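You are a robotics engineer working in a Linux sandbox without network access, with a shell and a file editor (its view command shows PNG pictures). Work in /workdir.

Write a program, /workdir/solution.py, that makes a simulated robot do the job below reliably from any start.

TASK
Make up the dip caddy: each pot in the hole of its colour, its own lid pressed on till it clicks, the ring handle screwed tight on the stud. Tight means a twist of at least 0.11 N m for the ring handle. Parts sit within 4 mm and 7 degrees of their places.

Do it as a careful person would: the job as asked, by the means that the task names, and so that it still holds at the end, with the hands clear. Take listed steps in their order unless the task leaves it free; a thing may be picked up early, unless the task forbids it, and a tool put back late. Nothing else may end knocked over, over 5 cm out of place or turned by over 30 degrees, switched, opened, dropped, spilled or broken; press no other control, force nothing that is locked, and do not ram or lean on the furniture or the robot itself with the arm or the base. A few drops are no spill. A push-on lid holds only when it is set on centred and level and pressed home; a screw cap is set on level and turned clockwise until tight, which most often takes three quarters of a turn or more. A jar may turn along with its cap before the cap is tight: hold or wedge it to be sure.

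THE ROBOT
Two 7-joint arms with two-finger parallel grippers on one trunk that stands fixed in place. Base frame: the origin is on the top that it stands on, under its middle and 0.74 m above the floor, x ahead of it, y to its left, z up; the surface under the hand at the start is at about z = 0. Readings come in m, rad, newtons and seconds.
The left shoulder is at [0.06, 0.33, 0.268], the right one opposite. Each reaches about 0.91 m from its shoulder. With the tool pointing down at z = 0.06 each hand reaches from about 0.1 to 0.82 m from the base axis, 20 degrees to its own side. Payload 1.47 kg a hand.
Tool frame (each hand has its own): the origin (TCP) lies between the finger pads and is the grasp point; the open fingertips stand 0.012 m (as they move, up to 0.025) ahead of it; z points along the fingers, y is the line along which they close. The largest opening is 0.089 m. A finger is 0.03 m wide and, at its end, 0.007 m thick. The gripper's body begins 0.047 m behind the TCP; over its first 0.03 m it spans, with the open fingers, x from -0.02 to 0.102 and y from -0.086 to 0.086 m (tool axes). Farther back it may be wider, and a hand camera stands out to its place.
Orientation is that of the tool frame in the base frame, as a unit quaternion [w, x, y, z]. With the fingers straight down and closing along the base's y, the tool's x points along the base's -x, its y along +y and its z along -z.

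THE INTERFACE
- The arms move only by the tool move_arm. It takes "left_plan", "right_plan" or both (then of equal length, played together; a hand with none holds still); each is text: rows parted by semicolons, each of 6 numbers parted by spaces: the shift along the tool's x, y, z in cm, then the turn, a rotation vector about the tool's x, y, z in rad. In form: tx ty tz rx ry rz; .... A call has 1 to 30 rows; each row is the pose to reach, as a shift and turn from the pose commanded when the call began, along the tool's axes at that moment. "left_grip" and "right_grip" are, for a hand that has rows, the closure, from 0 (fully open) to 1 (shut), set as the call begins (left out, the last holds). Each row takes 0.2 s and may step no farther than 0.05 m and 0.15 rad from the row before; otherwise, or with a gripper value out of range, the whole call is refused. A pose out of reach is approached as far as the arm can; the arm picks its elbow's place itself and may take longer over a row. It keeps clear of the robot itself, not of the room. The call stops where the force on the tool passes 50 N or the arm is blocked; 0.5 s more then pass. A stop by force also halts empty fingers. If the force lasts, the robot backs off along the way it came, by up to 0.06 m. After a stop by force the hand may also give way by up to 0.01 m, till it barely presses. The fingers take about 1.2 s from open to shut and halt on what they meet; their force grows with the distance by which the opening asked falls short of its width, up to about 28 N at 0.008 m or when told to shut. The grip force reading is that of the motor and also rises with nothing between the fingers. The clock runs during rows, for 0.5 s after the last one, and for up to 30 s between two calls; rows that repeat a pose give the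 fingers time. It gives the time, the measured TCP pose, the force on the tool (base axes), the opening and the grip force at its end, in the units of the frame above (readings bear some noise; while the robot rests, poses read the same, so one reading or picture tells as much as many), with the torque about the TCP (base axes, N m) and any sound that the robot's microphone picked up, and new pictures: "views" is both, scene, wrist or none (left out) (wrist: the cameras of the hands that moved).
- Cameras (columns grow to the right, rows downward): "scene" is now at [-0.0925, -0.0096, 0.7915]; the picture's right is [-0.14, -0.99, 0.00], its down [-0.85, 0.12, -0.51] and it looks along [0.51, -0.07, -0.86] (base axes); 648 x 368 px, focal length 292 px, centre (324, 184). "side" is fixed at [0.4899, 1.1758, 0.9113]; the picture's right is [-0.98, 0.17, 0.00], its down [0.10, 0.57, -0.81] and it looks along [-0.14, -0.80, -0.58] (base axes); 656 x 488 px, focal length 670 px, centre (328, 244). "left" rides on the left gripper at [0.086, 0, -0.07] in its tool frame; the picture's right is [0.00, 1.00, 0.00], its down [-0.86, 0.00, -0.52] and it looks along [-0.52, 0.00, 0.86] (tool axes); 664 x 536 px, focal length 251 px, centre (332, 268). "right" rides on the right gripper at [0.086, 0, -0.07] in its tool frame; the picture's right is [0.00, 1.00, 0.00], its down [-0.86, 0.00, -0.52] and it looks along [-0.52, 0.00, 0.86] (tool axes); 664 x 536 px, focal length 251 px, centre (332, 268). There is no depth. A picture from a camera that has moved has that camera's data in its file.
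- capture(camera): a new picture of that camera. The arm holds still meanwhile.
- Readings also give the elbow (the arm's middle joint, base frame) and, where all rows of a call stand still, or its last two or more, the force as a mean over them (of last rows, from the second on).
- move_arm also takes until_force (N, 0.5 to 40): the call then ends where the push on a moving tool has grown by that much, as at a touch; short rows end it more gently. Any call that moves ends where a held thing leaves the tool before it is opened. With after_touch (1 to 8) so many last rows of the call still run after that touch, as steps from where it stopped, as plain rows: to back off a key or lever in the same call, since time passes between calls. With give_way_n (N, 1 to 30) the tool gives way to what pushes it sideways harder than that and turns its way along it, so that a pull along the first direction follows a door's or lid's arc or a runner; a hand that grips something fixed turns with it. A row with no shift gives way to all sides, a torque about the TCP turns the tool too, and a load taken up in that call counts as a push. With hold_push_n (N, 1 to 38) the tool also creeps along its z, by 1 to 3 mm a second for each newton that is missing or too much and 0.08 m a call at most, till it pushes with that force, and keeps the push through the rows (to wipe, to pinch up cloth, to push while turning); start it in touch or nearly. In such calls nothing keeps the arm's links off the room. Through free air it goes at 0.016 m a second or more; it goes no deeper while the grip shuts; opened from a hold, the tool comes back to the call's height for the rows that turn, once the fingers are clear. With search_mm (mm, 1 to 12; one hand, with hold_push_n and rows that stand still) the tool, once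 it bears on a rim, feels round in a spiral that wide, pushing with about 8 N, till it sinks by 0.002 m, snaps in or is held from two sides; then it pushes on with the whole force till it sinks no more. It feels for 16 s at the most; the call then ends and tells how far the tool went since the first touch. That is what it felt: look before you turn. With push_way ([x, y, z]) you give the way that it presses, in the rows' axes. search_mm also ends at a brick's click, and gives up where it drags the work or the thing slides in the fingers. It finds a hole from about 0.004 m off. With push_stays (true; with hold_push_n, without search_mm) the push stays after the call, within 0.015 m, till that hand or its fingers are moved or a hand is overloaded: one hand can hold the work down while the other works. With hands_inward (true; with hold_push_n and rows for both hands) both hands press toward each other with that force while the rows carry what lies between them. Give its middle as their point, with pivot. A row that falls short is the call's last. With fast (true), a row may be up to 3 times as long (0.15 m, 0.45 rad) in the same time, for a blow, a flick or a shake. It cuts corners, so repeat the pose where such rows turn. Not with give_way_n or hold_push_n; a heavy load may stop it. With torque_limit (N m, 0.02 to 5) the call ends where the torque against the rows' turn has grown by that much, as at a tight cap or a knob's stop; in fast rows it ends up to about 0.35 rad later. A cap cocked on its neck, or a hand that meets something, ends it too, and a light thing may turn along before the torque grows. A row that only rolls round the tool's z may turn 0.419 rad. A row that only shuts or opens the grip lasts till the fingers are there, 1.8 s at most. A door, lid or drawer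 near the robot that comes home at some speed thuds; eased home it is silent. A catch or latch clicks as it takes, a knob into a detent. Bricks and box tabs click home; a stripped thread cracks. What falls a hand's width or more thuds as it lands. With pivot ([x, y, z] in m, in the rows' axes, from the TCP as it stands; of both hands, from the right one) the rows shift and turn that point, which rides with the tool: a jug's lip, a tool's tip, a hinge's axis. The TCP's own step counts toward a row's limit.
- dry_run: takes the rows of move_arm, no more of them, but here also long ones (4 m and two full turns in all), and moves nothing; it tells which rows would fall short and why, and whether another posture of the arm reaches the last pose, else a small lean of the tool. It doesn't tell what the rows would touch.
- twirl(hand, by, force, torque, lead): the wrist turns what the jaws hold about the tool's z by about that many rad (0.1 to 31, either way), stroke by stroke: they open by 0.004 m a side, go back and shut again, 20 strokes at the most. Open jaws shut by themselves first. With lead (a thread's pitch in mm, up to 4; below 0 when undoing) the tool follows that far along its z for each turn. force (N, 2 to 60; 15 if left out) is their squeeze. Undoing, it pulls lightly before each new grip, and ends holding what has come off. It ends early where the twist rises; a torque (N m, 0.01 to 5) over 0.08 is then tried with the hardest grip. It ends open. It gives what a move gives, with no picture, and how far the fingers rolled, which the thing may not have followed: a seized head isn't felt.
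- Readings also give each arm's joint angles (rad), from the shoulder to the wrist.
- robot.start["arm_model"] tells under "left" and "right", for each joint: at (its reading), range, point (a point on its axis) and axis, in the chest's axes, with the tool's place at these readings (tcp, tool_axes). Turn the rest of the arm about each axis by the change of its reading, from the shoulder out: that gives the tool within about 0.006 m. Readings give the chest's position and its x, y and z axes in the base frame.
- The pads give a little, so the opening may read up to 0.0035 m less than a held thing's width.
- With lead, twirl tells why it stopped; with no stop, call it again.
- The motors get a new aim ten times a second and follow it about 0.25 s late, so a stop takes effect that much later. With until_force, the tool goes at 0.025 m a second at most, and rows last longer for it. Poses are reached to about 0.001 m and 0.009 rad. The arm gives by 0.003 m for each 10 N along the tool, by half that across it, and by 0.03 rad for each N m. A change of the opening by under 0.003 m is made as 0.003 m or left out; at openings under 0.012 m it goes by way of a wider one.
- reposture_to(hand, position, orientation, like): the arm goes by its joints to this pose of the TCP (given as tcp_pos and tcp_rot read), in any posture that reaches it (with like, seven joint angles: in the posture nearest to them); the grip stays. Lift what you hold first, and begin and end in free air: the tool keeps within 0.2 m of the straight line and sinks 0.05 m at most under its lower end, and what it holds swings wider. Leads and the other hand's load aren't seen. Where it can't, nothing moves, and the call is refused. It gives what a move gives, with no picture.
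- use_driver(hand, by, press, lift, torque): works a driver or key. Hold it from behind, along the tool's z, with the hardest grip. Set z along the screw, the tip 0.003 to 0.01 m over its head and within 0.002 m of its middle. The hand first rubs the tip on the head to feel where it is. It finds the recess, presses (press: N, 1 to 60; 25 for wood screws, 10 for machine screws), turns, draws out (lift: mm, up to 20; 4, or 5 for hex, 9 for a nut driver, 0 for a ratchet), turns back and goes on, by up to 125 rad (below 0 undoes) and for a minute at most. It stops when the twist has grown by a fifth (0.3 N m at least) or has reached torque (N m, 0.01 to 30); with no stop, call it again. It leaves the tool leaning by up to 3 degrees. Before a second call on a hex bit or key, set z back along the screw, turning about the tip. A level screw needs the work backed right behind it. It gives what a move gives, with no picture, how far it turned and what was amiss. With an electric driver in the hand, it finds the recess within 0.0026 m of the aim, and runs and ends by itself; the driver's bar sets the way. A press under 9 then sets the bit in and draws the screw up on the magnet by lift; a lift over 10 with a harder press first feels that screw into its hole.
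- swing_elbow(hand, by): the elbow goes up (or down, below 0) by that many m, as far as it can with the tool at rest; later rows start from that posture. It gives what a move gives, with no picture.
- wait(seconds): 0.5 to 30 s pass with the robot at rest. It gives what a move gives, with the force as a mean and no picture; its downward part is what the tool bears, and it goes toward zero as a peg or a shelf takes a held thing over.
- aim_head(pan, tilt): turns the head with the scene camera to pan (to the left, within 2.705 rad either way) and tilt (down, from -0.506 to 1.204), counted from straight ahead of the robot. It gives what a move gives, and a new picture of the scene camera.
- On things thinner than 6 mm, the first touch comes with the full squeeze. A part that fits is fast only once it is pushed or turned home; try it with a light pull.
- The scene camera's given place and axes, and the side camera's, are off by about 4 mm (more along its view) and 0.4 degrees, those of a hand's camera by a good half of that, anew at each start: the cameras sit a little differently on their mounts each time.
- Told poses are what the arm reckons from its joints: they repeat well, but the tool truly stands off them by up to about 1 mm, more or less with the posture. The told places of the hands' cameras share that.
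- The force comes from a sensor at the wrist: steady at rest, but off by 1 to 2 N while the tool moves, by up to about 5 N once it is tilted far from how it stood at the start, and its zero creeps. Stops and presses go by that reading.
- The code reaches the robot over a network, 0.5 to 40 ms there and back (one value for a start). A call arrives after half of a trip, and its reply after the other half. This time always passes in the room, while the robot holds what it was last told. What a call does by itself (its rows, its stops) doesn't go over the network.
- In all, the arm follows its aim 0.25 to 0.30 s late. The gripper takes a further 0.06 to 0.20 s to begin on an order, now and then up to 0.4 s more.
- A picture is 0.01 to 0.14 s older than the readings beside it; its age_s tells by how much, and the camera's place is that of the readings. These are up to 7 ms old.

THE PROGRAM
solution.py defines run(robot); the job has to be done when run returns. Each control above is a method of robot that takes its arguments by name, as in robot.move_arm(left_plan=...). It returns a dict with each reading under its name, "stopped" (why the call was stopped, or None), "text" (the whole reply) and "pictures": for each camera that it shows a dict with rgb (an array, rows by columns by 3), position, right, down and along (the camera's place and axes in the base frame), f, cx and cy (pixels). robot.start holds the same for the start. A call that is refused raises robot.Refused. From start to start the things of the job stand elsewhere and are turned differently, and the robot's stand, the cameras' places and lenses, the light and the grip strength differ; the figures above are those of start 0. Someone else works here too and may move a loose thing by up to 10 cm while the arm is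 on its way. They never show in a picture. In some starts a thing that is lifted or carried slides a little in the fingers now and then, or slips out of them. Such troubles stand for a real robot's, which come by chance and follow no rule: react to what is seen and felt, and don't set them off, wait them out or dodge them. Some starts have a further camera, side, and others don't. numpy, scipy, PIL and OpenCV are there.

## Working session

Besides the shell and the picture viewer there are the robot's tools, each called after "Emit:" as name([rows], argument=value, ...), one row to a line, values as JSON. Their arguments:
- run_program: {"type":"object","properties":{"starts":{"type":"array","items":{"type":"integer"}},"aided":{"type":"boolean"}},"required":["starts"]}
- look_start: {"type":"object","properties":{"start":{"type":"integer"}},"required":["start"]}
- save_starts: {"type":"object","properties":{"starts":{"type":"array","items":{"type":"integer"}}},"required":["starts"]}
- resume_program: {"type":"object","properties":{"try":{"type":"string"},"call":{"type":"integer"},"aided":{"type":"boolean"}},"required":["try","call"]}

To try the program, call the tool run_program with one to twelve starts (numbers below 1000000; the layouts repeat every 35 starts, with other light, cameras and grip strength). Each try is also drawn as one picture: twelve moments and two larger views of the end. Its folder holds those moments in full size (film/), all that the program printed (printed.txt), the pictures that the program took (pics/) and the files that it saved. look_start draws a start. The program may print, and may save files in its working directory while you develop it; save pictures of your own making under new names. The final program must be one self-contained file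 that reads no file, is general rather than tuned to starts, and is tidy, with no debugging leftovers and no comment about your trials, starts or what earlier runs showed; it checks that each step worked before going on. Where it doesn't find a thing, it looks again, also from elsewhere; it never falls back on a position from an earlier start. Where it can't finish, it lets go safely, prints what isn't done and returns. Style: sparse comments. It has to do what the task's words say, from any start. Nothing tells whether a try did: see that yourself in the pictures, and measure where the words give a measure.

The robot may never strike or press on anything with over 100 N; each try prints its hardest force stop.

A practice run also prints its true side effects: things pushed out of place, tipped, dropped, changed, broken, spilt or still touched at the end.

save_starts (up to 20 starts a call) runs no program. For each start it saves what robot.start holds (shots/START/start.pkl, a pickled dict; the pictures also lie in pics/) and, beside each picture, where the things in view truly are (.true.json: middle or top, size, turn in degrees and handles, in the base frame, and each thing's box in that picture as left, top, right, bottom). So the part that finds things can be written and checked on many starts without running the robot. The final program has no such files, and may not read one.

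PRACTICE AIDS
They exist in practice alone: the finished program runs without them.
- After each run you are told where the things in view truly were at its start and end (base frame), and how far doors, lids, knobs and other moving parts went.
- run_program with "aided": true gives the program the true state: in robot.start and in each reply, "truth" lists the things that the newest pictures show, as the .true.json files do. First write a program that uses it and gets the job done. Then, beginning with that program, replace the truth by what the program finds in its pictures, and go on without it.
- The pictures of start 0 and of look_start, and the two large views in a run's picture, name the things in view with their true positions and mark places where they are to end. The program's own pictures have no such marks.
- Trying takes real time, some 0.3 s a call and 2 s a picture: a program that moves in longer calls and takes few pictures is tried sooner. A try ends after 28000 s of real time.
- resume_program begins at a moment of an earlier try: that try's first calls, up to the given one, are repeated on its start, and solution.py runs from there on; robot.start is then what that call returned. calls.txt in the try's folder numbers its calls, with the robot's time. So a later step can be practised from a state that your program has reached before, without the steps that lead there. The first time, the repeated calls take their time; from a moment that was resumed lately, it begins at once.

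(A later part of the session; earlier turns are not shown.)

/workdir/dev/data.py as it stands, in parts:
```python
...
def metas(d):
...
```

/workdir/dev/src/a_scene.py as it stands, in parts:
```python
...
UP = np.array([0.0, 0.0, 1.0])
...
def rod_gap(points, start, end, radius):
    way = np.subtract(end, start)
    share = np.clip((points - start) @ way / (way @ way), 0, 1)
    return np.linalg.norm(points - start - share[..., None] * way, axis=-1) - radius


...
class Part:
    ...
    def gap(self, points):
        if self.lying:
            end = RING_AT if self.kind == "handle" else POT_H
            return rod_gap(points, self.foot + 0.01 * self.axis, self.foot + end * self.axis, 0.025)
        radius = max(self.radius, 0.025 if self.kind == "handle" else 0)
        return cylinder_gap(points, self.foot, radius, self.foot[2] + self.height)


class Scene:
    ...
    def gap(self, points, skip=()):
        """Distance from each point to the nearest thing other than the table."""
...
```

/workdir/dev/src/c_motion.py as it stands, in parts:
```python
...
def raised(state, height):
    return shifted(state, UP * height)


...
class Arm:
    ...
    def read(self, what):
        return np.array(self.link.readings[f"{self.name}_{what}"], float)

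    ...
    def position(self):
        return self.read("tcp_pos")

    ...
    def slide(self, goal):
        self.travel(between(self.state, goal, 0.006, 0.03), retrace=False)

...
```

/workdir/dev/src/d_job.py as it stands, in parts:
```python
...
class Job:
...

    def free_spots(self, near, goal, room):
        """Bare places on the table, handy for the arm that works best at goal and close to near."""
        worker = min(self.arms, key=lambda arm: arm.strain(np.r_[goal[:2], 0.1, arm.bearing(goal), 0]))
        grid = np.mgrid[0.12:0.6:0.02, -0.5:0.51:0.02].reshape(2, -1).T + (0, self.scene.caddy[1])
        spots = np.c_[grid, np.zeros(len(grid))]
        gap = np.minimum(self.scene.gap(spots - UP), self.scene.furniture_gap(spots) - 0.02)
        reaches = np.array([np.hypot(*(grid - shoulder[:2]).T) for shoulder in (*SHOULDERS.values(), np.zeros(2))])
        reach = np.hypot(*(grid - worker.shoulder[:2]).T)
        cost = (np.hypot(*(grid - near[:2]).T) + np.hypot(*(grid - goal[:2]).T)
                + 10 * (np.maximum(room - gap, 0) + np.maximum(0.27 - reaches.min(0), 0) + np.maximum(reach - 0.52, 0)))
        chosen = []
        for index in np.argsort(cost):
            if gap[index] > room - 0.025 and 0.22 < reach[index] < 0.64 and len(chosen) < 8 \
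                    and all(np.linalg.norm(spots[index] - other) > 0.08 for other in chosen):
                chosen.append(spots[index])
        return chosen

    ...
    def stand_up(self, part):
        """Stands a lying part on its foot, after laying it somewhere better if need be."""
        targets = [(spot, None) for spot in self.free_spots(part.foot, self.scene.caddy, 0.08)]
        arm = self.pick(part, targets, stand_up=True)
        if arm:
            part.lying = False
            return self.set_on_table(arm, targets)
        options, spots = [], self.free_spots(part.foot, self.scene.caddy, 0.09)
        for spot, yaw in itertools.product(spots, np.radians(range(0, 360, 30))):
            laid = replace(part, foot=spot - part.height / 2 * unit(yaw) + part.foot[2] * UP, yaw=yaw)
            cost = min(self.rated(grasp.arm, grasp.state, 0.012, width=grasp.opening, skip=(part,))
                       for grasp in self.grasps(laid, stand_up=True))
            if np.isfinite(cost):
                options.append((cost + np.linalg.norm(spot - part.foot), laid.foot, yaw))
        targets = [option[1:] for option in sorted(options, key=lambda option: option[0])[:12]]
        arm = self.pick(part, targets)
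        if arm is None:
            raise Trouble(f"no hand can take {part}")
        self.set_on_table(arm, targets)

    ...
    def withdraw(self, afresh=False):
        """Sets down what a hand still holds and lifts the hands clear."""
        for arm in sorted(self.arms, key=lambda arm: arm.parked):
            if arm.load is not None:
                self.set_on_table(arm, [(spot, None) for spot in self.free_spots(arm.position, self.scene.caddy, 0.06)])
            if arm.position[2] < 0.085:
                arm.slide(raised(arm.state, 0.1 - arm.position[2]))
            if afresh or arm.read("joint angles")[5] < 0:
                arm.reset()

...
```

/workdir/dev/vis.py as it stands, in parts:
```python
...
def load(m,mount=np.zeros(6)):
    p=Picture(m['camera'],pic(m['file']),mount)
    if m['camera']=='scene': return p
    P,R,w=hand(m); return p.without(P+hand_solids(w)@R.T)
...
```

```bash
cd /workdir && python3 - <<'E'
import re
p='dev/src/d_job.py'
s=open(p).read()
old="""                arm.slide(raised(arm.state, 0.1 - arm.position[2]))
"""
new="""                with contextlib.suppress(Blocked):
                    arm.slide(raised(arm.state, 0.1 - arm.position[2]))
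"""
assert old in s
open(p,'w').write(s.replace(old,new))
E
cat dev/src/y_debug.py dev/src/z_log.py; cat dev/sum.sh; cat /tmp/tip2.py; ls runs | tail -14
```

```text
import time as _t
_T0 = _t.time()
def dbg(*a):
    with open("log.txt", "a") as f: print(*a, file=f)
def _trace(self, what, arm, v):
    dbg(f"   {self.link.readings['clock']:.0f} {what} {v:.4f} F {arm.read('force')} M {arm.read('moment')}")
Job.trace = _trace
def _note(self, trouble):
    dbg(f"TROUBLE {self.link.readings['clock']:.0f} s: {trouble}")
Job.note = _note
_grab = Job.grab
def _grab2(self, part, grasp):
    ok = _grab(self, part, grasp)
    p = grasp.arm.to_polar(grasp.state)
    dbg(f"{self.link.readings['clock']:.0f} took {part} {grasp.arm.name} r {p[0]:.2f} twist {np.degrees(p[3]):.0f} pitch {np.degrees(p[4]):.0f} w {grasp.arm.width} dry {Arm.dry} real {_t.time() - _T0:.0f}")
    return ok
Job.grab = _grab2
Arm.dry = 0
_reh = Arm.rehearse
def _rehearse(self, *paths):
    Arm.dry += 1
    o = _reh(self, *paths)
    if o:
        p = self.to_polar(paths[-1][-1])
        open("dry.txt", "a").write(f"{self.link.readings['clock']:.0f} {self.name} r {p[0]:.2f} b {np.degrees(p[1]):.0f} z {p[2]:.2f} tw {np.degrees(p[3]):.0f} p {np.degrees(p[4]):.0f} {o[29:]}\n")
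    return o
Arm.rehearse = _rehearse
_call = Link.call
def _call2(self, control, **a):
    try: r = _call(self, control, **a)
    except Trouble as t:
        dbg("   REFUSED", t, str(a)[:300]); raise
    for n in ("left", "right"):
        if f"{n}_plan" in a or a.get("hand") == n: open("moves.txt", "a").write(f"{r['clock']:.1f} {n} rows {a.get(n + '_plan', '').count(';') + 1} tcp {r[n + '_tcp_pos']} q {r[n + '_joint angles']} elbow {r[n + '_elbow']} F {r[n + '_force']} w {r[n + '_width']} {r['stopped'] or ''}\n")
    if r.get("heard") and r["heard"] != "snap" or (r.get("stopped") and "asked" not in r["stopped"]): dbg("   !!", self.readings["clock"], control, r.get("heard"), r.get("stopped"))
    return r
Link.call = _call2
_travel = Arm.travel
def _travel2(self, path, retrace=True):
    try: _travel(self, path, retrace)
    except Blocked as b:
        p = self.to_polar(path[-1]); dbg(f"   BLOCKED {self.link.readings['clock']:.0f} {b} goal r {p[0]:.2f} b {np.degrees(p[1]):.0f} z {p[2]:.2f} tw {np.degrees(p[3]):.0f} p {np.degrees(p[4]):.0f}"); raise
Arm.travel = _travel2
_feel = Arm.feel_load
def _feel2(self):
    if self.load and self.width < self.width_asked + 0.001:
        dbg("   LOST", self.load, self.position.round(3), self.width)
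    _feel(self)
Arm.feel_load = _feel2


import json, inspect
NAMES = dict(zip(COLOURS, "garlic hot herb almond gravy mustard".split()))
TRUTH = {}
def true_name(part):
    return "ring handle" if part.kind == "handle" else f"{part.colour} dip lid" if part.kind == "lid" else f"{NAMES[part.colour]} dip pot"
def true_foot(part):
    t = TRUTH.get(true_name(part))
    if t is None: return None
    c = np.array(t["centre"], float)
    if part.kind != "handle":
        return c - part.axis * part.height / 2
    if t["tilt"] > 45:
        ax = unit(np.radians(t["yaw"] - 90)) * np.cos(HANDLE_DROOP) - UP * np.sin(HANDLE_DROOP)
        return c - 0.063 * ax + UP * (0.0158 - 0.0177)
    return c - 0.063 * UP
def _err(part, foot):
    f = true_foot(part)
    return "" if f is None or foot is None else f"err {((foot - f) * 1e3).round(1)} tilt {TRUTH[true_name(part)]['tilt']}"
_call3 = Link.call
def _call4(self, control, **a):
    r = _call3(self, control, **a)
    if control == "capture":
        seen = {t["name"]: t for t in r.get("truth") or []}
        TRUTH.update(seen)
        st = inspect.stack()
        names = [f.function for f in st]
        part = next((f.frame.f_locals[k] for f in st for k in ("part", "pot", "lid", "handle") if isinstance(f.frame.f_locals.get(k), Part)), None)
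        arm = next((f.frame.f_locals["arm"] for f in st if "arm" in f.frame.f_locals), None) if a["camera"] != "scene" else None
        with open("meta.jsonl", "a") as f:
            f.write(json.dumps(dict(camera=a["camera"], tag=next(n for n in names if hasattr(Job, n) and n != "call").replace("view_caddy", "calibrate").replace("watch_caddy", "aim"), part=str(arm.load if arm and arm.load else part), held=bool(arm and arm.load), truth=TRUTH, seen=list(seen),
                readings={k: v for k, v in self.readings.items() if k.startswith(("left_", "right_", "clock"))})) + "\n")
    return r
Link.call = _call4
_look = Eyes.look
def _look2(self, arm):
    before = arm.load and arm.load_foot
    p = _look(self, arm)
    if arm.load: dbg(f"   load {arm.load} moved {((arm.load_foot - before) * 1e3).round(1)}", _err(arm.load, arm.position + arm.axes @ arm.load_foot))
    return p
Eyes.look = _look2
_find = Eyes.find
def _find2(self, part, picture):
    before = part.foot
    ok = _find(self, part, picture)
    dbg(f"   find {part} {ok}", part.foot.round(4) if ok else "", f"moved {((part.foot - before) * 1e3).round(1)}" if ok and before is not None else "", _err(part, part.foot) if ok else "")
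    return ok
Eyes.find = _find2
_stock = Eyes.take_stock
def _stock2(self, pictures):
    _stock(self, pictures)
    dbg(f"STOCK {self.link.readings['clock']:.0f} pics {len(pictures)} caddy {self.scene.caddy.round(4)} leaflet {None if self.scene.leaflet is None else self.scene.leaflet.round(3)} missing {[str(p) for p in self.scene.parts if p.foot is None]}")
    for p in self.scene.parts: dbg("     ", p, None if p.foot is None else p.foot.round(4), _err(p, p.foot))
    dbg("      holes", {k: tuple(map(float, v)) for k, v in self.scene.holes.items()}, "mounts", {k: (v * 1e3).round(1).tolist() for k, v in self.mounts.items()})
Eyes.take_stock = _stock2
_check = Eyes.check_caddy
def _check2(self, picture):
    a = self.anchor
    ok = _check(self, picture)
    if not ok: dbg("   WARN caddy gone?")
    if a is not self.anchor: dbg("   WARN anchor moved", ((self.anchor - a) * 1e3).round(1))
    t = TRUTH.get("black dip caddy")
    dbg("   caddy", ((self.scene.caddy - self.anchor) * 1e3).round(1), "" if t is None else f"err {((self.scene.caddy[:2] - t['centre'][:2]) * 1e3).round(1)}")
    return ok
Eyes.check_caddy = _check2
import pickle, os
_attempt = Job.attempt
def _attempt2(self, step, *parts):
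    if parts:
        r, self.link.robot = self.link.robot, None
        v, self.viewpoints = self.viewpoints, None
        self.link.readings.pop("pictures", None)
        os.makedirs("states", exist_ok=True)
        def flat(o): return {k: x for k, x in vars(o).items() if k not in ("link", "scene")}
        sc = self.scene
        pickle.dump(dict(parts=[vars(p) for p in sc.parts], scene={k: getattr(sc, k) for k in ("caddy", "holes", "leaflet")}, eyes=flat(self.eyes),
                         arms=[{k: x for k, x in flat(a).items() if k != "load"} for a in self.arms]),
                    open(f"states/{self.link.readings['clock']:06.1f}_{parts[0].colour}_{parts[0].kind}.pkl", "wb"))
        self.link.robot, self.viewpoints = r, v
    return _attempt(self, step, *parts)
Job.attempt = _attempt2
def restored(robot, file):
    job, s = Job(robot), pickle.load(open(file, "rb"))
    for p, v in zip(job.scene.parts, s["parts"]): vars(p).update(v)
    vars(job.scene).update(s["scene"]); vars(job.eyes).update(s["eyes"])
    for a, v in zip(job.arms, s["arms"]): vars(a).update(v)
    return job
#!/bin/bash
# usage: sum.sh 014
for d in $(ls -d /workdir/runs/$1_* | sort -t t -k3 -n); do echo "== $(basename $d): $(tail -1 $d/printed.txt | cut -c1-150) | $(grep took $d/log.txt | tail -1 | grep -o 'dry.*')"; grep "TROUBLE\|BLOCKED\|LOST\|!!\|shifted\|WARN" $d/log.txt | cut -c1-${2:-170} | head -${3:-8}; done


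def tip(job, pot, rng):
    spots = [(spot, None) for spot in job.free_spots(pot.foot, pot.foot + rng.uniform(-.15, .15, 3), 0.08)]
    global PITCHES
    keep = PITCHES; PITCHES = np.radians([-24, -34])
    try: arm = job.pick(pot, spots)
    finally: PITCHES = keep
    if arm is None: raise Trouble("no pick")
    spot = job.carry(arm, spots)
    for _ in range(40):
        heading = arm.bearing(spot) + rng.uniform(-2.8, 2.8)
        goal = state_for(spot + 0.022 * UP + 0.02 * unit(heading), arm.load_foot, heading, arm.load_pitch + 1.44)
        if np.isfinite(arm.strain(goal)) and arm.clearance(goal) > 0.008 and arm.go(goal):
            pot.lying, pot.yaw = True, heading + np.pi
            job.let_go(arm, 0.07, 0.08)
            return
Job.tip = tip
def run(robot):
    job = Job(robot); rng = np.random.default_rng(int(1e4 * abs(robot.start["left_tcp_pos"][0])))
    job.attempt(job.get_bearings)
    for pot in job.scene.pots.values():
        try: job.withdraw(); job.tip(pot, rng)
        except Trouble as t: dbg("TROUBLE", t)
    job.withdraw(True)
    dbg("TIPPED", job.link.readings["clock"])
    for pot in job.scene.pots.values(): pot.upset, pot.foot = True, None
    job.work_through(job.seat_pot, list(job.scene.pots.values()))
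    for arm in job.arms:
        job.attempt(arm.park)
    print([pot.done for pot in job.scene.pots.values()])
041_start1009
042_start1009
043_start136
043_start138
043_start140
043_start143
043_start144
043_start147
044_start105
044_start110
044_start116
044_start121
044_start127
044_start132
```

```bash
cd /workdir && cat dev/vis.py; d=$(ls -d runs/044_*127*); ls $d; head -40 $d/log.txt | cut -c1-220
```

```text
import sys,warnings; sys.path.insert(0,'/workdir/dev')
from data import *
for _p in ('a_scene','b_vision','c_motion'): exec(compile(open(f'/workdir/dev/src/{_p}.py').read(),_p,'exec'))
def tpose(m):
    t=m['truth']['black dip caddy']; return np.r_[t['centre'][:2],np.radians(t['yaw']+90)]
def hand(m):
    c=m['camera']; r=m['readings']; return np.array(r[c+'_tcp_pos']),Rot.from_quat(np.roll(r[c+'_tcp_rot'],-1)).as_matrix(),r[c+'_width']
def show(p,outs=(),scale=1):
    im=cv2.resize((np.nan_to_num(p.rgb,nan=.2)*170).clip(0,255).astype(np.uint8),None,fx=scale,fy=scale,interpolation=cv2.INTER_CUBIC)[...,::-1].copy()
    for o in outs:
        for u in p.project(o[:,:3]):
            if abs(u).max()<3000: cv2.circle(im,(int((u[0]+.5)*scale*8-4),int((u[1]+.5)*scale*8-4)),6,(255,0,255),-1,cv2.LINE_AA,3)
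    return im
def load(m,mount=np.zeros(6)):
    p=Picture(m['camera'],pic(m['file']),mount)
    if m['camera']=='scene': return p
    P,R,w=hand(m); return p.without(P+hand_solids(w)@R.T)
def tfoot(m,name=None):
    part=name or m['part']; t=m['truth'][tn(part)]; k=part.split()[-1]; c=np.array(t['centre'],float)
    if k!='handle': return c-UP*(POT_H if k=='pot' else LID_H)/2
    if t['tilt']>45:
        ax=unit(np.radians(t['yaw']-90))*np.cos(HANDLE_DROOP)-UP*np.sin(HANDLE_DROOP); return c-.063*ax+UP*(.0158-.0177)
    return c-.063*UP
def crop(p,outs,centre,half=45,scale=3):
    u=p.project(centre); im=cv2.copyMakeBorder(show(p,outs,scale),600,600,600,600,0); x,y=(u*scale).clip(-300,2300).astype(int)+600; h=half*scale
    return cv2.resize(im[y-h:y+h,x-h:x+h],(2*h,2*h))
def sheet(ims,cols,out='/workdir/dev/m.jpg'):
    ims=list(ims)+[ims[0]*0]*(-len(ims)%cols); cv2.imwrite(out,np.vstack([np.hstack(ims[i:i+cols]) for i in range(0,len(ims),cols)]),[cv2.IMWRITE_JPEG_QUALITY,88])
import pickle,time
np.set_printoptions(suppress=True,linewidth=160)
MOUNTS=pickle.load(open('/workdir/dev/mounts.pkl','rb'))
def cal(m): return load(m,MOUNTS.get((m['file'].split('/pics')[0],m['camera']),np.zeros(6)))
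import ast
def mounts(d):
    l=[l for l in open(d+'/log.txt') if 'mounts' in l][-1]; return {k:np.array(v)/1e3 for k,v in ast.literal_eval(l.split('mounts')[1].strip()).items()}
def at(d,clock):
    M=metas(d); m=min(M,key=lambda m:abs(m['readings']['clock']-clock)); return m,load(m,mounts(d)[m['camera']])
calls.txt
dry.txt
film
film.png
log.txt
meta.jsonl
moves.txt
pics
printed.txt
solution.py
states
STOCK 89 pics 15 caddy [ 0.2012  0.1141 -1.451 ] leaflet [ 0.574  0.156 -0.028] missing []
      the white pot [0.53   0.4896 0.    ] err [0.  0.6 0. ] tilt 0
      the red pot [ 0.1873  0.2906 -0.    ] err [ 0.3 -0.4 -0. ] tilt 0
      the green pot [ 0.238   0.4003 -0.    ] err [-0.   0.3 -0. ] tilt 0
      the orange pot [ 0.3488  0.4862 -0.    ] err [-0.2  0.2 -0. ] tilt 0
      the brown pot [ 0.3984  0.2035 -0.    ] err [ 0.4  0.5 -0. ] tilt 0
      the yellow pot [ 0.0775  0.4717 -0.    ] err [-0.5 -0.3 -0. ] tilt 0
      the white lid [ 0.1063 -0.0711  0.    ] err [0.3 0.9 0. ] tilt 0
      the red lid [ 0.4648 -0.122  -0.    ] err [ 1.8 -2.  -0. ] tilt 0
      the green lid [ 0.3194 -0.1886  0.    ] err [-0.6  0.4  0. ] tilt 0
      the orange lid [ 0.5017 -0.2496 -0.    ] err [-0.3 -0.6 -0. ] tilt 0
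      the brown lid [ 0.2019 -0.0843 -0.    ] err [-0.1 -0.3 -0. ] tilt 0
      the yellow lid [ 0.1378 -0.2169 -0.    ] err [-0.2  0.1 -0. ] tilt 0
      the ring handle [ 0.2675 -0.1214  0.0158] err [-1.1 -1.9  0. ] tilt 97
      holes {'yellow': (0.044, 0.08), 'brown': (0.044, 0.0), 'orange': (0.044, -0.08), 'green': (-0.044, 0.08), 'red': (-0.044, 0.0), 'white': (-0.044, -0.08)} mounts {'left': [0.1, -0.1, 3.9, 1.6, -6.2, -6.4], 'right': 
   find the white pot True [0.5294 0.489  0.    ] moved [-0.6 -0.6  0. ] err [-0.6 -0.   0. ] tilt 0
119 took the white pot left r 0.50 twist 41 pitch -24 w 0.0468 dry 22 real 145
   find the red pot True [ 0.1863  0.2913 -0.    ] moved [-1.   0.7 -0. ] err [-0.7  0.3 -0. ] tilt 0
143 took the red pot left r 0.13 twist 2 pitch -24 w 0.0476 dry 26 real 167
   find the green pot True [ 0.2373  0.3996 -0.    ] moved [-0.4  0.5  0. ] err [-0.7 -0.4 -0. ] tilt 0
172 took the green pot left r 0.19 twist -21 pitch -24 w 0.0473 dry 30 real 196
   find the orange pot True [ 0.394   0.4044 -0.    ] moved [ 45.2 -81.8  -0. ] err [-1.  -0.6 -0. ] tilt 0
TROUBLE the orange pot is not where it was
   find the brown pot True [ 0.3977  0.2039 -0.    ] moved [-0.8  0.4 -0. ] err [-0.3  0.9 -0. ] tilt 0
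198 took the brown pot left r 0.36 twist -40 pitch -24 w 0.0476 dry 36 real 223
   find the yellow pot True [ 0.0782  0.4711 -0.    ] moved [ 0.7 -0.6 -0. ] err [ 0.2 -0.9 -0. ] tilt 0
219 took the yellow pot left r 0.14 twist 7 pitch -24 w 0.0473 dry 40 real 243
TIPPED 234.4
STOCK 270 pics 9 caddy [ 0.2012  0.1141 -1.451 ] leaflet [ 0.574  0.156 -0.028] missing []
      the white pot [0.4303 0.5379 0.0193] err [-0.4 -0.6 -0.2] tilt 83
      the red pot [ 0.3897 -0.0905  0.0193] err [ 0.2 -0.4 -0.2] tilt 82
      the green pot [0.2533 0.5208 0.0193] err [ 0.5  0.7 -0.2] tilt 82
      the orange pot [ 0.394  0.405 -0.   ] err [-1.  0. -0.] tilt 0
      the brown pot [0.3425 0.3119 0.0193] err [ 0.5 -1.8 -0.2] tilt 82
      the yellow pot [0.1354 0.604  0.0193] err [-1.7  0.1 -0.2] tilt 83
      the white lid [ 0.105  -0.0714  0.    ] err [-1.   0.6  0. ] tilt 0
      the red lid [ 0.4629 -0.12   -0.    ] err [-0.1  0.  -0. ] tilt 0
      the green lid [ 0.3191 -0.1886  0.    ] err [-0.9  0.4  0. ] tilt 0
      the orange lid [ 0.5018 -0.2482 -0.    ] err [-0.2  0.8 -0. ] tilt 0
      the brown lid [ 0.201  -0.0836 -0.    ] err [-1.   0.4 -0. ] tilt 0
```

```bash
cd /workdir && d=$(ls -d runs/044_*127*); sed -n 41,100p $d/log.txt | cut -c1-200; python3 - <<'E'
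exec(open('/workdir/dev/vis.py').read())
M=metas('/workdir/runs/044_start127')
for m in M:
    t=m['truth'].get('ring handle')
    if t: print(round(m['readings']['clock']),m['tag'],m['part'],t['centre'],t['yaw'],t['tilt'])
E
```

```text
      the yellow lid [ 0.1375 -0.2174 -0.    ] err [-0.5 -0.4 -0. ] tilt 0
      the ring handle [ 0.2663 -0.1204  0.0158] err [-2.2 -0.9  0. ] tilt 97
      holes {'yellow': (0.044, 0.08), 'brown': (0.044, 0.0), 'orange': (0.044, -0.08), 'green': (-0.044, 0.08), 'red': (-0.044, 0.0), 'white': (-0.044, -0.08)} mounts {'left': [0.1, -0.1, 3.9, 1.6, -6
   find the white pot True [0.4301 0.5384 0.0193] moved [-0.2  0.5  0. ] err [-0.2 -0.3 -0.2] tilt 83
307 took the white pot left r 0.46 twist 30 pitch -35 w 0.0468 dry 55 real 368
   load the white pot moved [ 0.5 -0.8  0.1] err [-0.5  0.5  0.2] tilt 1
   find the white pot True [0.4195 0.5147 0.    ] moved [-0.5  0.1  0. ] err [-0.5 -0.3  0. ] tilt 0
327 took the white pot left r 0.40 twist 3 pitch 0 w 0.0476 dry 58 real 387
   load the white pot moved [-0.2 -0.8  0.1] err [ 0.5  0.1 -0. ] tilt 0
   caddy [0.4 0.3 0.6] err [-0.4  0.4]
   339 pot down -0.0001 F [0.1 0.3 0.4] M [-0.02  0.02  0.01]
   caddy [ 0.1 -0.  -0.5] err [-0.8  0.1]
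   find the white pot True [0.1174 0.1476 0.006 ] moved [ 0.6 -0.   0. ] err [-0.6  0.6  0. ] tilt 0
   find the red pot True [ 0.3873 -0.0903  0.0193] moved [-2.4  0.2  0. ] err [-0.9 -0.8 -0.2] tilt 82
367 took the red pot right r 0.37 twist 32 pitch 48 w 0.0468 dry 62 real 429
   load the red pot moved [-1.   0.9  1.7] err [-1.3  1.3  0.3] tilt 4
   find the red pot True [ 0.3469 -0.0506 -0.    ] moved [ 7.4 -5.2 -0. ] err [ 3.9 -1.6 -4. ] tilt 13
388 took the red pot right r 0.40 twist -46 pitch 0 w 0.0468 dry 65 real 453
   load the red pot moved [0. 0. 0.] err [ 3.5  1.7 -3.2] tilt 13
   caddy [ 0.4 -0.2 -1.1] err [-0.4 -0.1]
   395 pot down 0.0131 F [ 0.2  0.  -0.5] M [0.   0.03 0.01]
   load the red pot moved [0. 0. 0.] err [ 4.   1.9 -4.5] tilt 15
TROUBLE 397 s: the red pot does not go into its place
   load the red pot moved [0. 0. 0.] err [ 4.2  0.4 -4.4] tilt 14
   REFUSED reposture_to was refused: it found no way there; nothing moved {'hand': 'left', 'position': [0.1475, 0.8417, 0.2714], 'like': [-1.4, 0.14, 0.0, 1.74, 0.0, 1.26, 0.0], 'orientation': [-0.001
   find the red pot True [ 0.3768 -0.0073 -0.    ] moved [-4.2 -1.5 -0. ] err [-0.2  0.7 -0. ] tilt 0
432 took the red pot right r 0.46 twist -0 pitch 0 w 0.0473 dry 70 real 498
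   load the red pot moved [ 0.1 -1.2  0.4] err [0.6 0.4 0.2] tilt 0
   caddy [ 0.3 -0.3 -0.8] err [-0.5 -0.2]
   440 pot down -0.0003 F [ 0.2 -0.5  0.4] M [ 0.02  0.03 -0.01]
   caddy [ 0.3 -0.2 -0.5] err [-0.6 -0.1]
   find the red pot True [0.1947 0.1592 0.006 ] moved [ 0.3 -0.9  0. ] err [-0.3  0.2  0. ] tilt 0
   find the green pot True [0.2513 0.5198 0.0193] moved [-2. -1.  0.] err [-0.2  0.6 -0.2] tilt 82
466 took the green pot left r 0.28 twist -107 pitch 48 w 0.0468 dry 74 real 531
   load the green pot moved [-1.5 -1.4  2.5] err [-2.7 -2.9  0.2] tilt 2
   find the green pot True [ 0.2619  0.5151 -0.    ] moved [ 2.4  1.8 -0. ] err [-0.1 -0.9 -0. ] tilt 0
486 took the green pot left r 0.27 twist 2 pitch 0 w 0.0473 dry 77 real 552
   load the green pot moved [0.4 0.  0.1] err [-0.4  0.6  0. ] tilt 0
   caddy [-0.2 -0.  -0.3] err [-1.   0.1]
   495 pot down 0.0002 F [-0.1  0.4  0.1] M [-0.09 -0.02  0.01]
   caddy [-0.2 -0.1 -0.3] err [-1.  0.]
   find the green pot True [0.2756 0.1667 0.006 ] moved [-0.1  0.2  0. ] err [-0.4 -0.3  0. ] tilt 0
   find the orange pot True [ 0.3941  0.4043 -0.    ] moved [ 0.1 -0.7 -0. ] err [-0.9 -0.7 -0. ] tilt 0
510 took the orange pot left r 0.34 twist 2 pitch 0 w 0.0476 dry 80 real 577
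   load the orange pot moved [-0.8 -0.2  0.6] err [ 0.1  0.8 -0.1] tilt 1
   caddy [0.2 0.3 0.2] err [-0.6  0.4]
   520 pot down -0.0006 F [-0.1  0.5  0. ] M [-0.05 -0.03  0.01]
   caddy [ 0.2  0.2 -0.1] err [-0.7  0.3]
   find the orange pot True [0.128  0.0614 0.006 ] moved [-0.2 -0.4  0. ] err [-0.   0.4  0. ] tilt 0
   find the brown pot True [0.342  0.3125 0.0193] moved [ 1.6 -0.4  0. ] err [-0.1 -1.2 -0.2] tilt 82
541 took the brown pot left r 0.29 twist 111 pitch 48 w 0.0468 dry 83 real 608
   load the brown pot moved [-2.3 -0.8  3.3] err [-4.3 -0.4 -0.8] tilt 3
   find the brown pot True [ 0.3441  0.3134 -0.    ] moved [ 3.4 -1.2 -0. ] err [-0.9 -0.6 -0. ] tilt 0
562 took the brown pot left r 0.28 twist 3 pitch 0 w 0.0468 dry 86 real 631
   load the brown pot moved [-0.2 -0.2 -0. ] err [-0.8  0.8 -0.1] tilt 0
   caddy [-0.1  0.3  0.9] err [-0.9  0.4]
   570 pot down -0.0002 F [0.  0.4 0. ] M [-0.09 -0.01  0.02]
   caddy [-0.   0.1  0.8] err [-0.9  0.2]
   find the brown pot True [0.2071 0.0692 0.006 ] moved [-0.4 -0.2  0. ] err [0.1 0.2 0. ] tilt 0
   find the yellow pot True [0.1381 0.6024 0.0193] moved [0.6 0.9 0. ] err [ 0.1 -0.1 -0.2] tilt 83
19 survey None [0.293, -0.062, 0.01] 157.0 97
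22 survey None [0.293, -0.062, 0.01] 157.0 97
24 survey None [0.293, -0.062, 0.01] 157.0 97
26 survey None [0.293, -0.062, 0.01] 157.0 97
34 survey None [0.293, -0.062, 0.01] 157.0 97
36 survey None [0.293, -0.062, 0.01] 157.0 97
38 survey None [0.293, -0.062, 0.01] 157.0 97
41 survey None [0.293, -0.062, 0.01] 157.0 97
44 survey None [0.293, -0.062, 0.01] 157.0 97
56 calibrate None [0.293, -0.062, 0.01] 157.0 97
59 calibrate None [0.293, -0.062, 0.01] 157.0 97
64 calibrate None [0.293, -0.062, 0.01] 157.0 97
81 calibrate None [0.293, -0.062, 0.01] 157.0 97
85 calibrate None [0.293, -0.062, 0.01] 157.0 97
89 calibrate None [0.293, -0.062, 0.01] 157.0 97
111 grab the white pot [0.293, -0.062, 0.01] 157.0 97
136 grab the red pot [0.293, -0.062, 0.01] 157.0 97
164 grab the green pot [0.293, -0.062, 0.01] 157.0 97
186 grab the orange pot [0.293, -0.062, 0.01] 157.0 97
190 grab the brown pot [0.293, -0.062, 0.01] 157.0 97
212 grab the yellow pot [0.293, -0.062, 0.01] 157.0 97
240 survey the white pot [0.293, -0.062, 0.01] 157.0 97
242 survey the white pot [0.293, -0.062, 0.01] 157.0 97
246 survey the white pot [0.293, -0.062, 0.01] 157.0 97
248 survey the white pot [0.293, -0.062, 0.01] 157.0 97
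257 survey the white pot [0.293, -0.062, 0.01] 157.0 97
260 survey the white pot [0.293, -0.062, 0.01] 157.0 97
264 survey the white pot [0.293, -0.062, 0.01] 157.0 97
266 survey the white pot [0.293, -0.062, 0.01] 157.0 97
270 survey the white pot [0.293, -0.062, 0.01] 157.0 97
299 grab the white pot [0.293, -0.062, 0.01] 157.0 97
311 set_on_table the white pot [0.293, -0.062, 0.01] 157.0 97
319 grab the white pot [0.293, -0.062, 0.01] 157.0 97
332 aim the white pot [0.293, -0.062, 0.01] 157.0 97
341 aim the white pot [0.293, -0.062, 0.01] 157.0 97
358 grab the red pot [0.293, -0.062, 0.01] 157.0 97
371 set_on_table the red pot [0.293, -0.062, 0.01] 157.0 97
379 grab the red pot [0.293, -0.063, 0.011] 157.0 96
391 aim the red pot [0.293, -0.062, 0.01] 157.0 97
396 settle the red pot [0.293, -0.062, 0.01] 157.0 97
400 set_on_table the red pot [0.293, -0.062, 0.01] 157.0 97
423 grab the red pot [0.293, -0.062, 0.01] 157.0 97
435 aim the red pot [0.293, -0.062, 0.01] 157.0 97
442 aim the red pot [0.293, -0.062, 0.01] 157.0 97
458 grab the green pot [0.293, -0.062, 0.01] 157.0 97
471 set_on_table the green pot [0.293, -0.062, 0.01] 157.0 97
478 grab the green pot [0.293, -0.062, 0.01] 157.0 97
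490 aim the green pot [0.293, -0.062, 0.01] 157.0 97
497 aim the green pot [0.293, -0.062, 0.01] 157.0 97
502 grab the orange pot [0.293, -0.062, 0.01] 157.0 97
514 aim the orange pot [0.293, -0.062, 0.01] 157.0 97
522 aim the orange pot [0.293, -0.062, 0.01] 157.0 97
533 grab the brown pot [0.293, -0.062, 0.01] 157.0 97
545 set_on_table the brown pot [0.293, -0.062, 0.01] 157.0 97
553 grab the brown pot [0.293, -0.062, 0.01] 157.0 97
564 aim the brown pot [0.293, -0.062, 0.01] 157.0 97
572 aim the brown pot [0.293, -0.062, 0.01] 157.0 97
579 grab the yellow pot [0.293, -0.062, 0.01] 157.0 97
590 set_on_table the yellow pot [0.293, -0.062, 0.01] 157.0 97
597 grab the yellow pot [0.293, -0.062, 0.01] 157.0 97
611 aim the yellow pot [0.293, -0.062, 0.01] 157.0 97
618 aim the yellow pot [0.293, -0.062, 0.01] 157.0 97
```

```bash
cd /workdir && ls runs/044_start127/states; python3 - <<'E'
import pickle,glob,numpy as np
for f in sorted(glob.glob('/workdir/runs/044_start127/states/*.pkl')):
    s=pickle.load(open(f,'rb')); h=s['parts'][-1]
    print(f.split('/')[-1],h['foot'],np.degrees(h['yaw']),h['lying'])
E
```

```text
0234.4_white_pot.pkl
0340.9_red_pot.pkl
0442.2_green_pot.pkl
0497.4_orange_pot.pkl
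0521.9_brown_pot.pkl
0572.1_yellow_pot.pkl
0234.4_white_pot.pkl [ 0.26751188 -0.1214145   0.01579323] 68.48075327233524 True
0340.9_red_pot.pkl [ 0.26634894 -0.12044087  0.01579323] 66.22987997591812 True
0442.2_green_pot.pkl [ 0.26634894 -0.12044087  0.01579323] 66.22987997591812 True
0497.4_orange_pot.pkl [ 0.26634894 -0.12044087  0.01579323] 66.22987997591812 True
0521.9_brown_pot.pkl [ 0.26634894 -0.12044087  0.01579323] 66.22987997591812 True
0572.1_yellow_pot.pkl [ 0.26634894 -0.12044087  0.01579323] 66.22987997591812 True
```

```bash
cd /workdir && python3 - <<'E'
p='dev/src/a_scene.py'
s=open(p).read()
old="""            return rod_gap(points, self.foot + 0.01 * self.axis, self.foot + end * self.axis, 0.025)
"""
new="""            points = np.maximum(points, (-9, -9, self.foot[2]))
            return rod_gap(points, self.foot + 0.01 * self.axis, self.foot + end * self.axis, 0.025)
"""
assert old in s
open(p,'w').write(s.replace(old,new))
p='dev/src/d_job.py'
s=open(p).read()
for old,new in [
("def free_spots(self, near, goal, room):","def free_spots(self, near, goal, room, skip=()):"),
("self.scene.gap(spots - UP), self.scene","self.scene.gap(spots - UP, skip), self.scene"),
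("self.free_spots(part.foot, self.scene.caddy, 0.08)]","self.free_spots(part.foot, self.scene.caddy, 0.08, (part,))]"),
("self.free_spots(part.foot, self.scene.caddy, 0.09)","self.free_spots(part.foot, self.scene.caddy, 0.09, (part,))"),
]:
    assert s.count(old)==1,old
    s=s.replace(old,new)
open(p,'w').write(s)
E
grep -n "gap(" dev/src/*.py | grep -- "- UP"; python3 dev/build.py log; cat dev/build.py
```

```text
dev/src/b_vision.py:335:        gap = box_gap(around - UP, np.array([0, 0, yaw]), CADDY_HALF, 0)
dev/src/b_vision.py:642:        free = (box_gap(table - UP, scene.caddy, CADDY_HALF, 0) > 0.01) & (scene.robot_gap(table) > 0.01)
dev/src/d_job.py:152:        gap = np.minimum(self.scene.gap(spots - UP, skip), self.scene.furniture_gap(spots) - 0.02)
log 1909 lines
import sys,re
mode=sys.argv[1]
parts={'log':['a_scene','b_vision','c_motion','d_job','y_debug','z_log'],'final':['a_scene','b_vision','c_motion','d_job']}[mode]
src=''.join(open(f'/workdir/dev/src/{p}.py').read() for p in parts)
if mode=='final':
    src=re.sub(r'(?m)^ *self\.trace\(f?".*\n','',src).replace('    def trace(self, *what):\n        pass\n\n','')
if len(sys.argv)>2: src+=open(sys.argv[2]).read()
open('/workdir/solution.py','w').write(src); compile(src,'solution.py','exec'); print(mode,len(src.splitlines()),'lines')
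```

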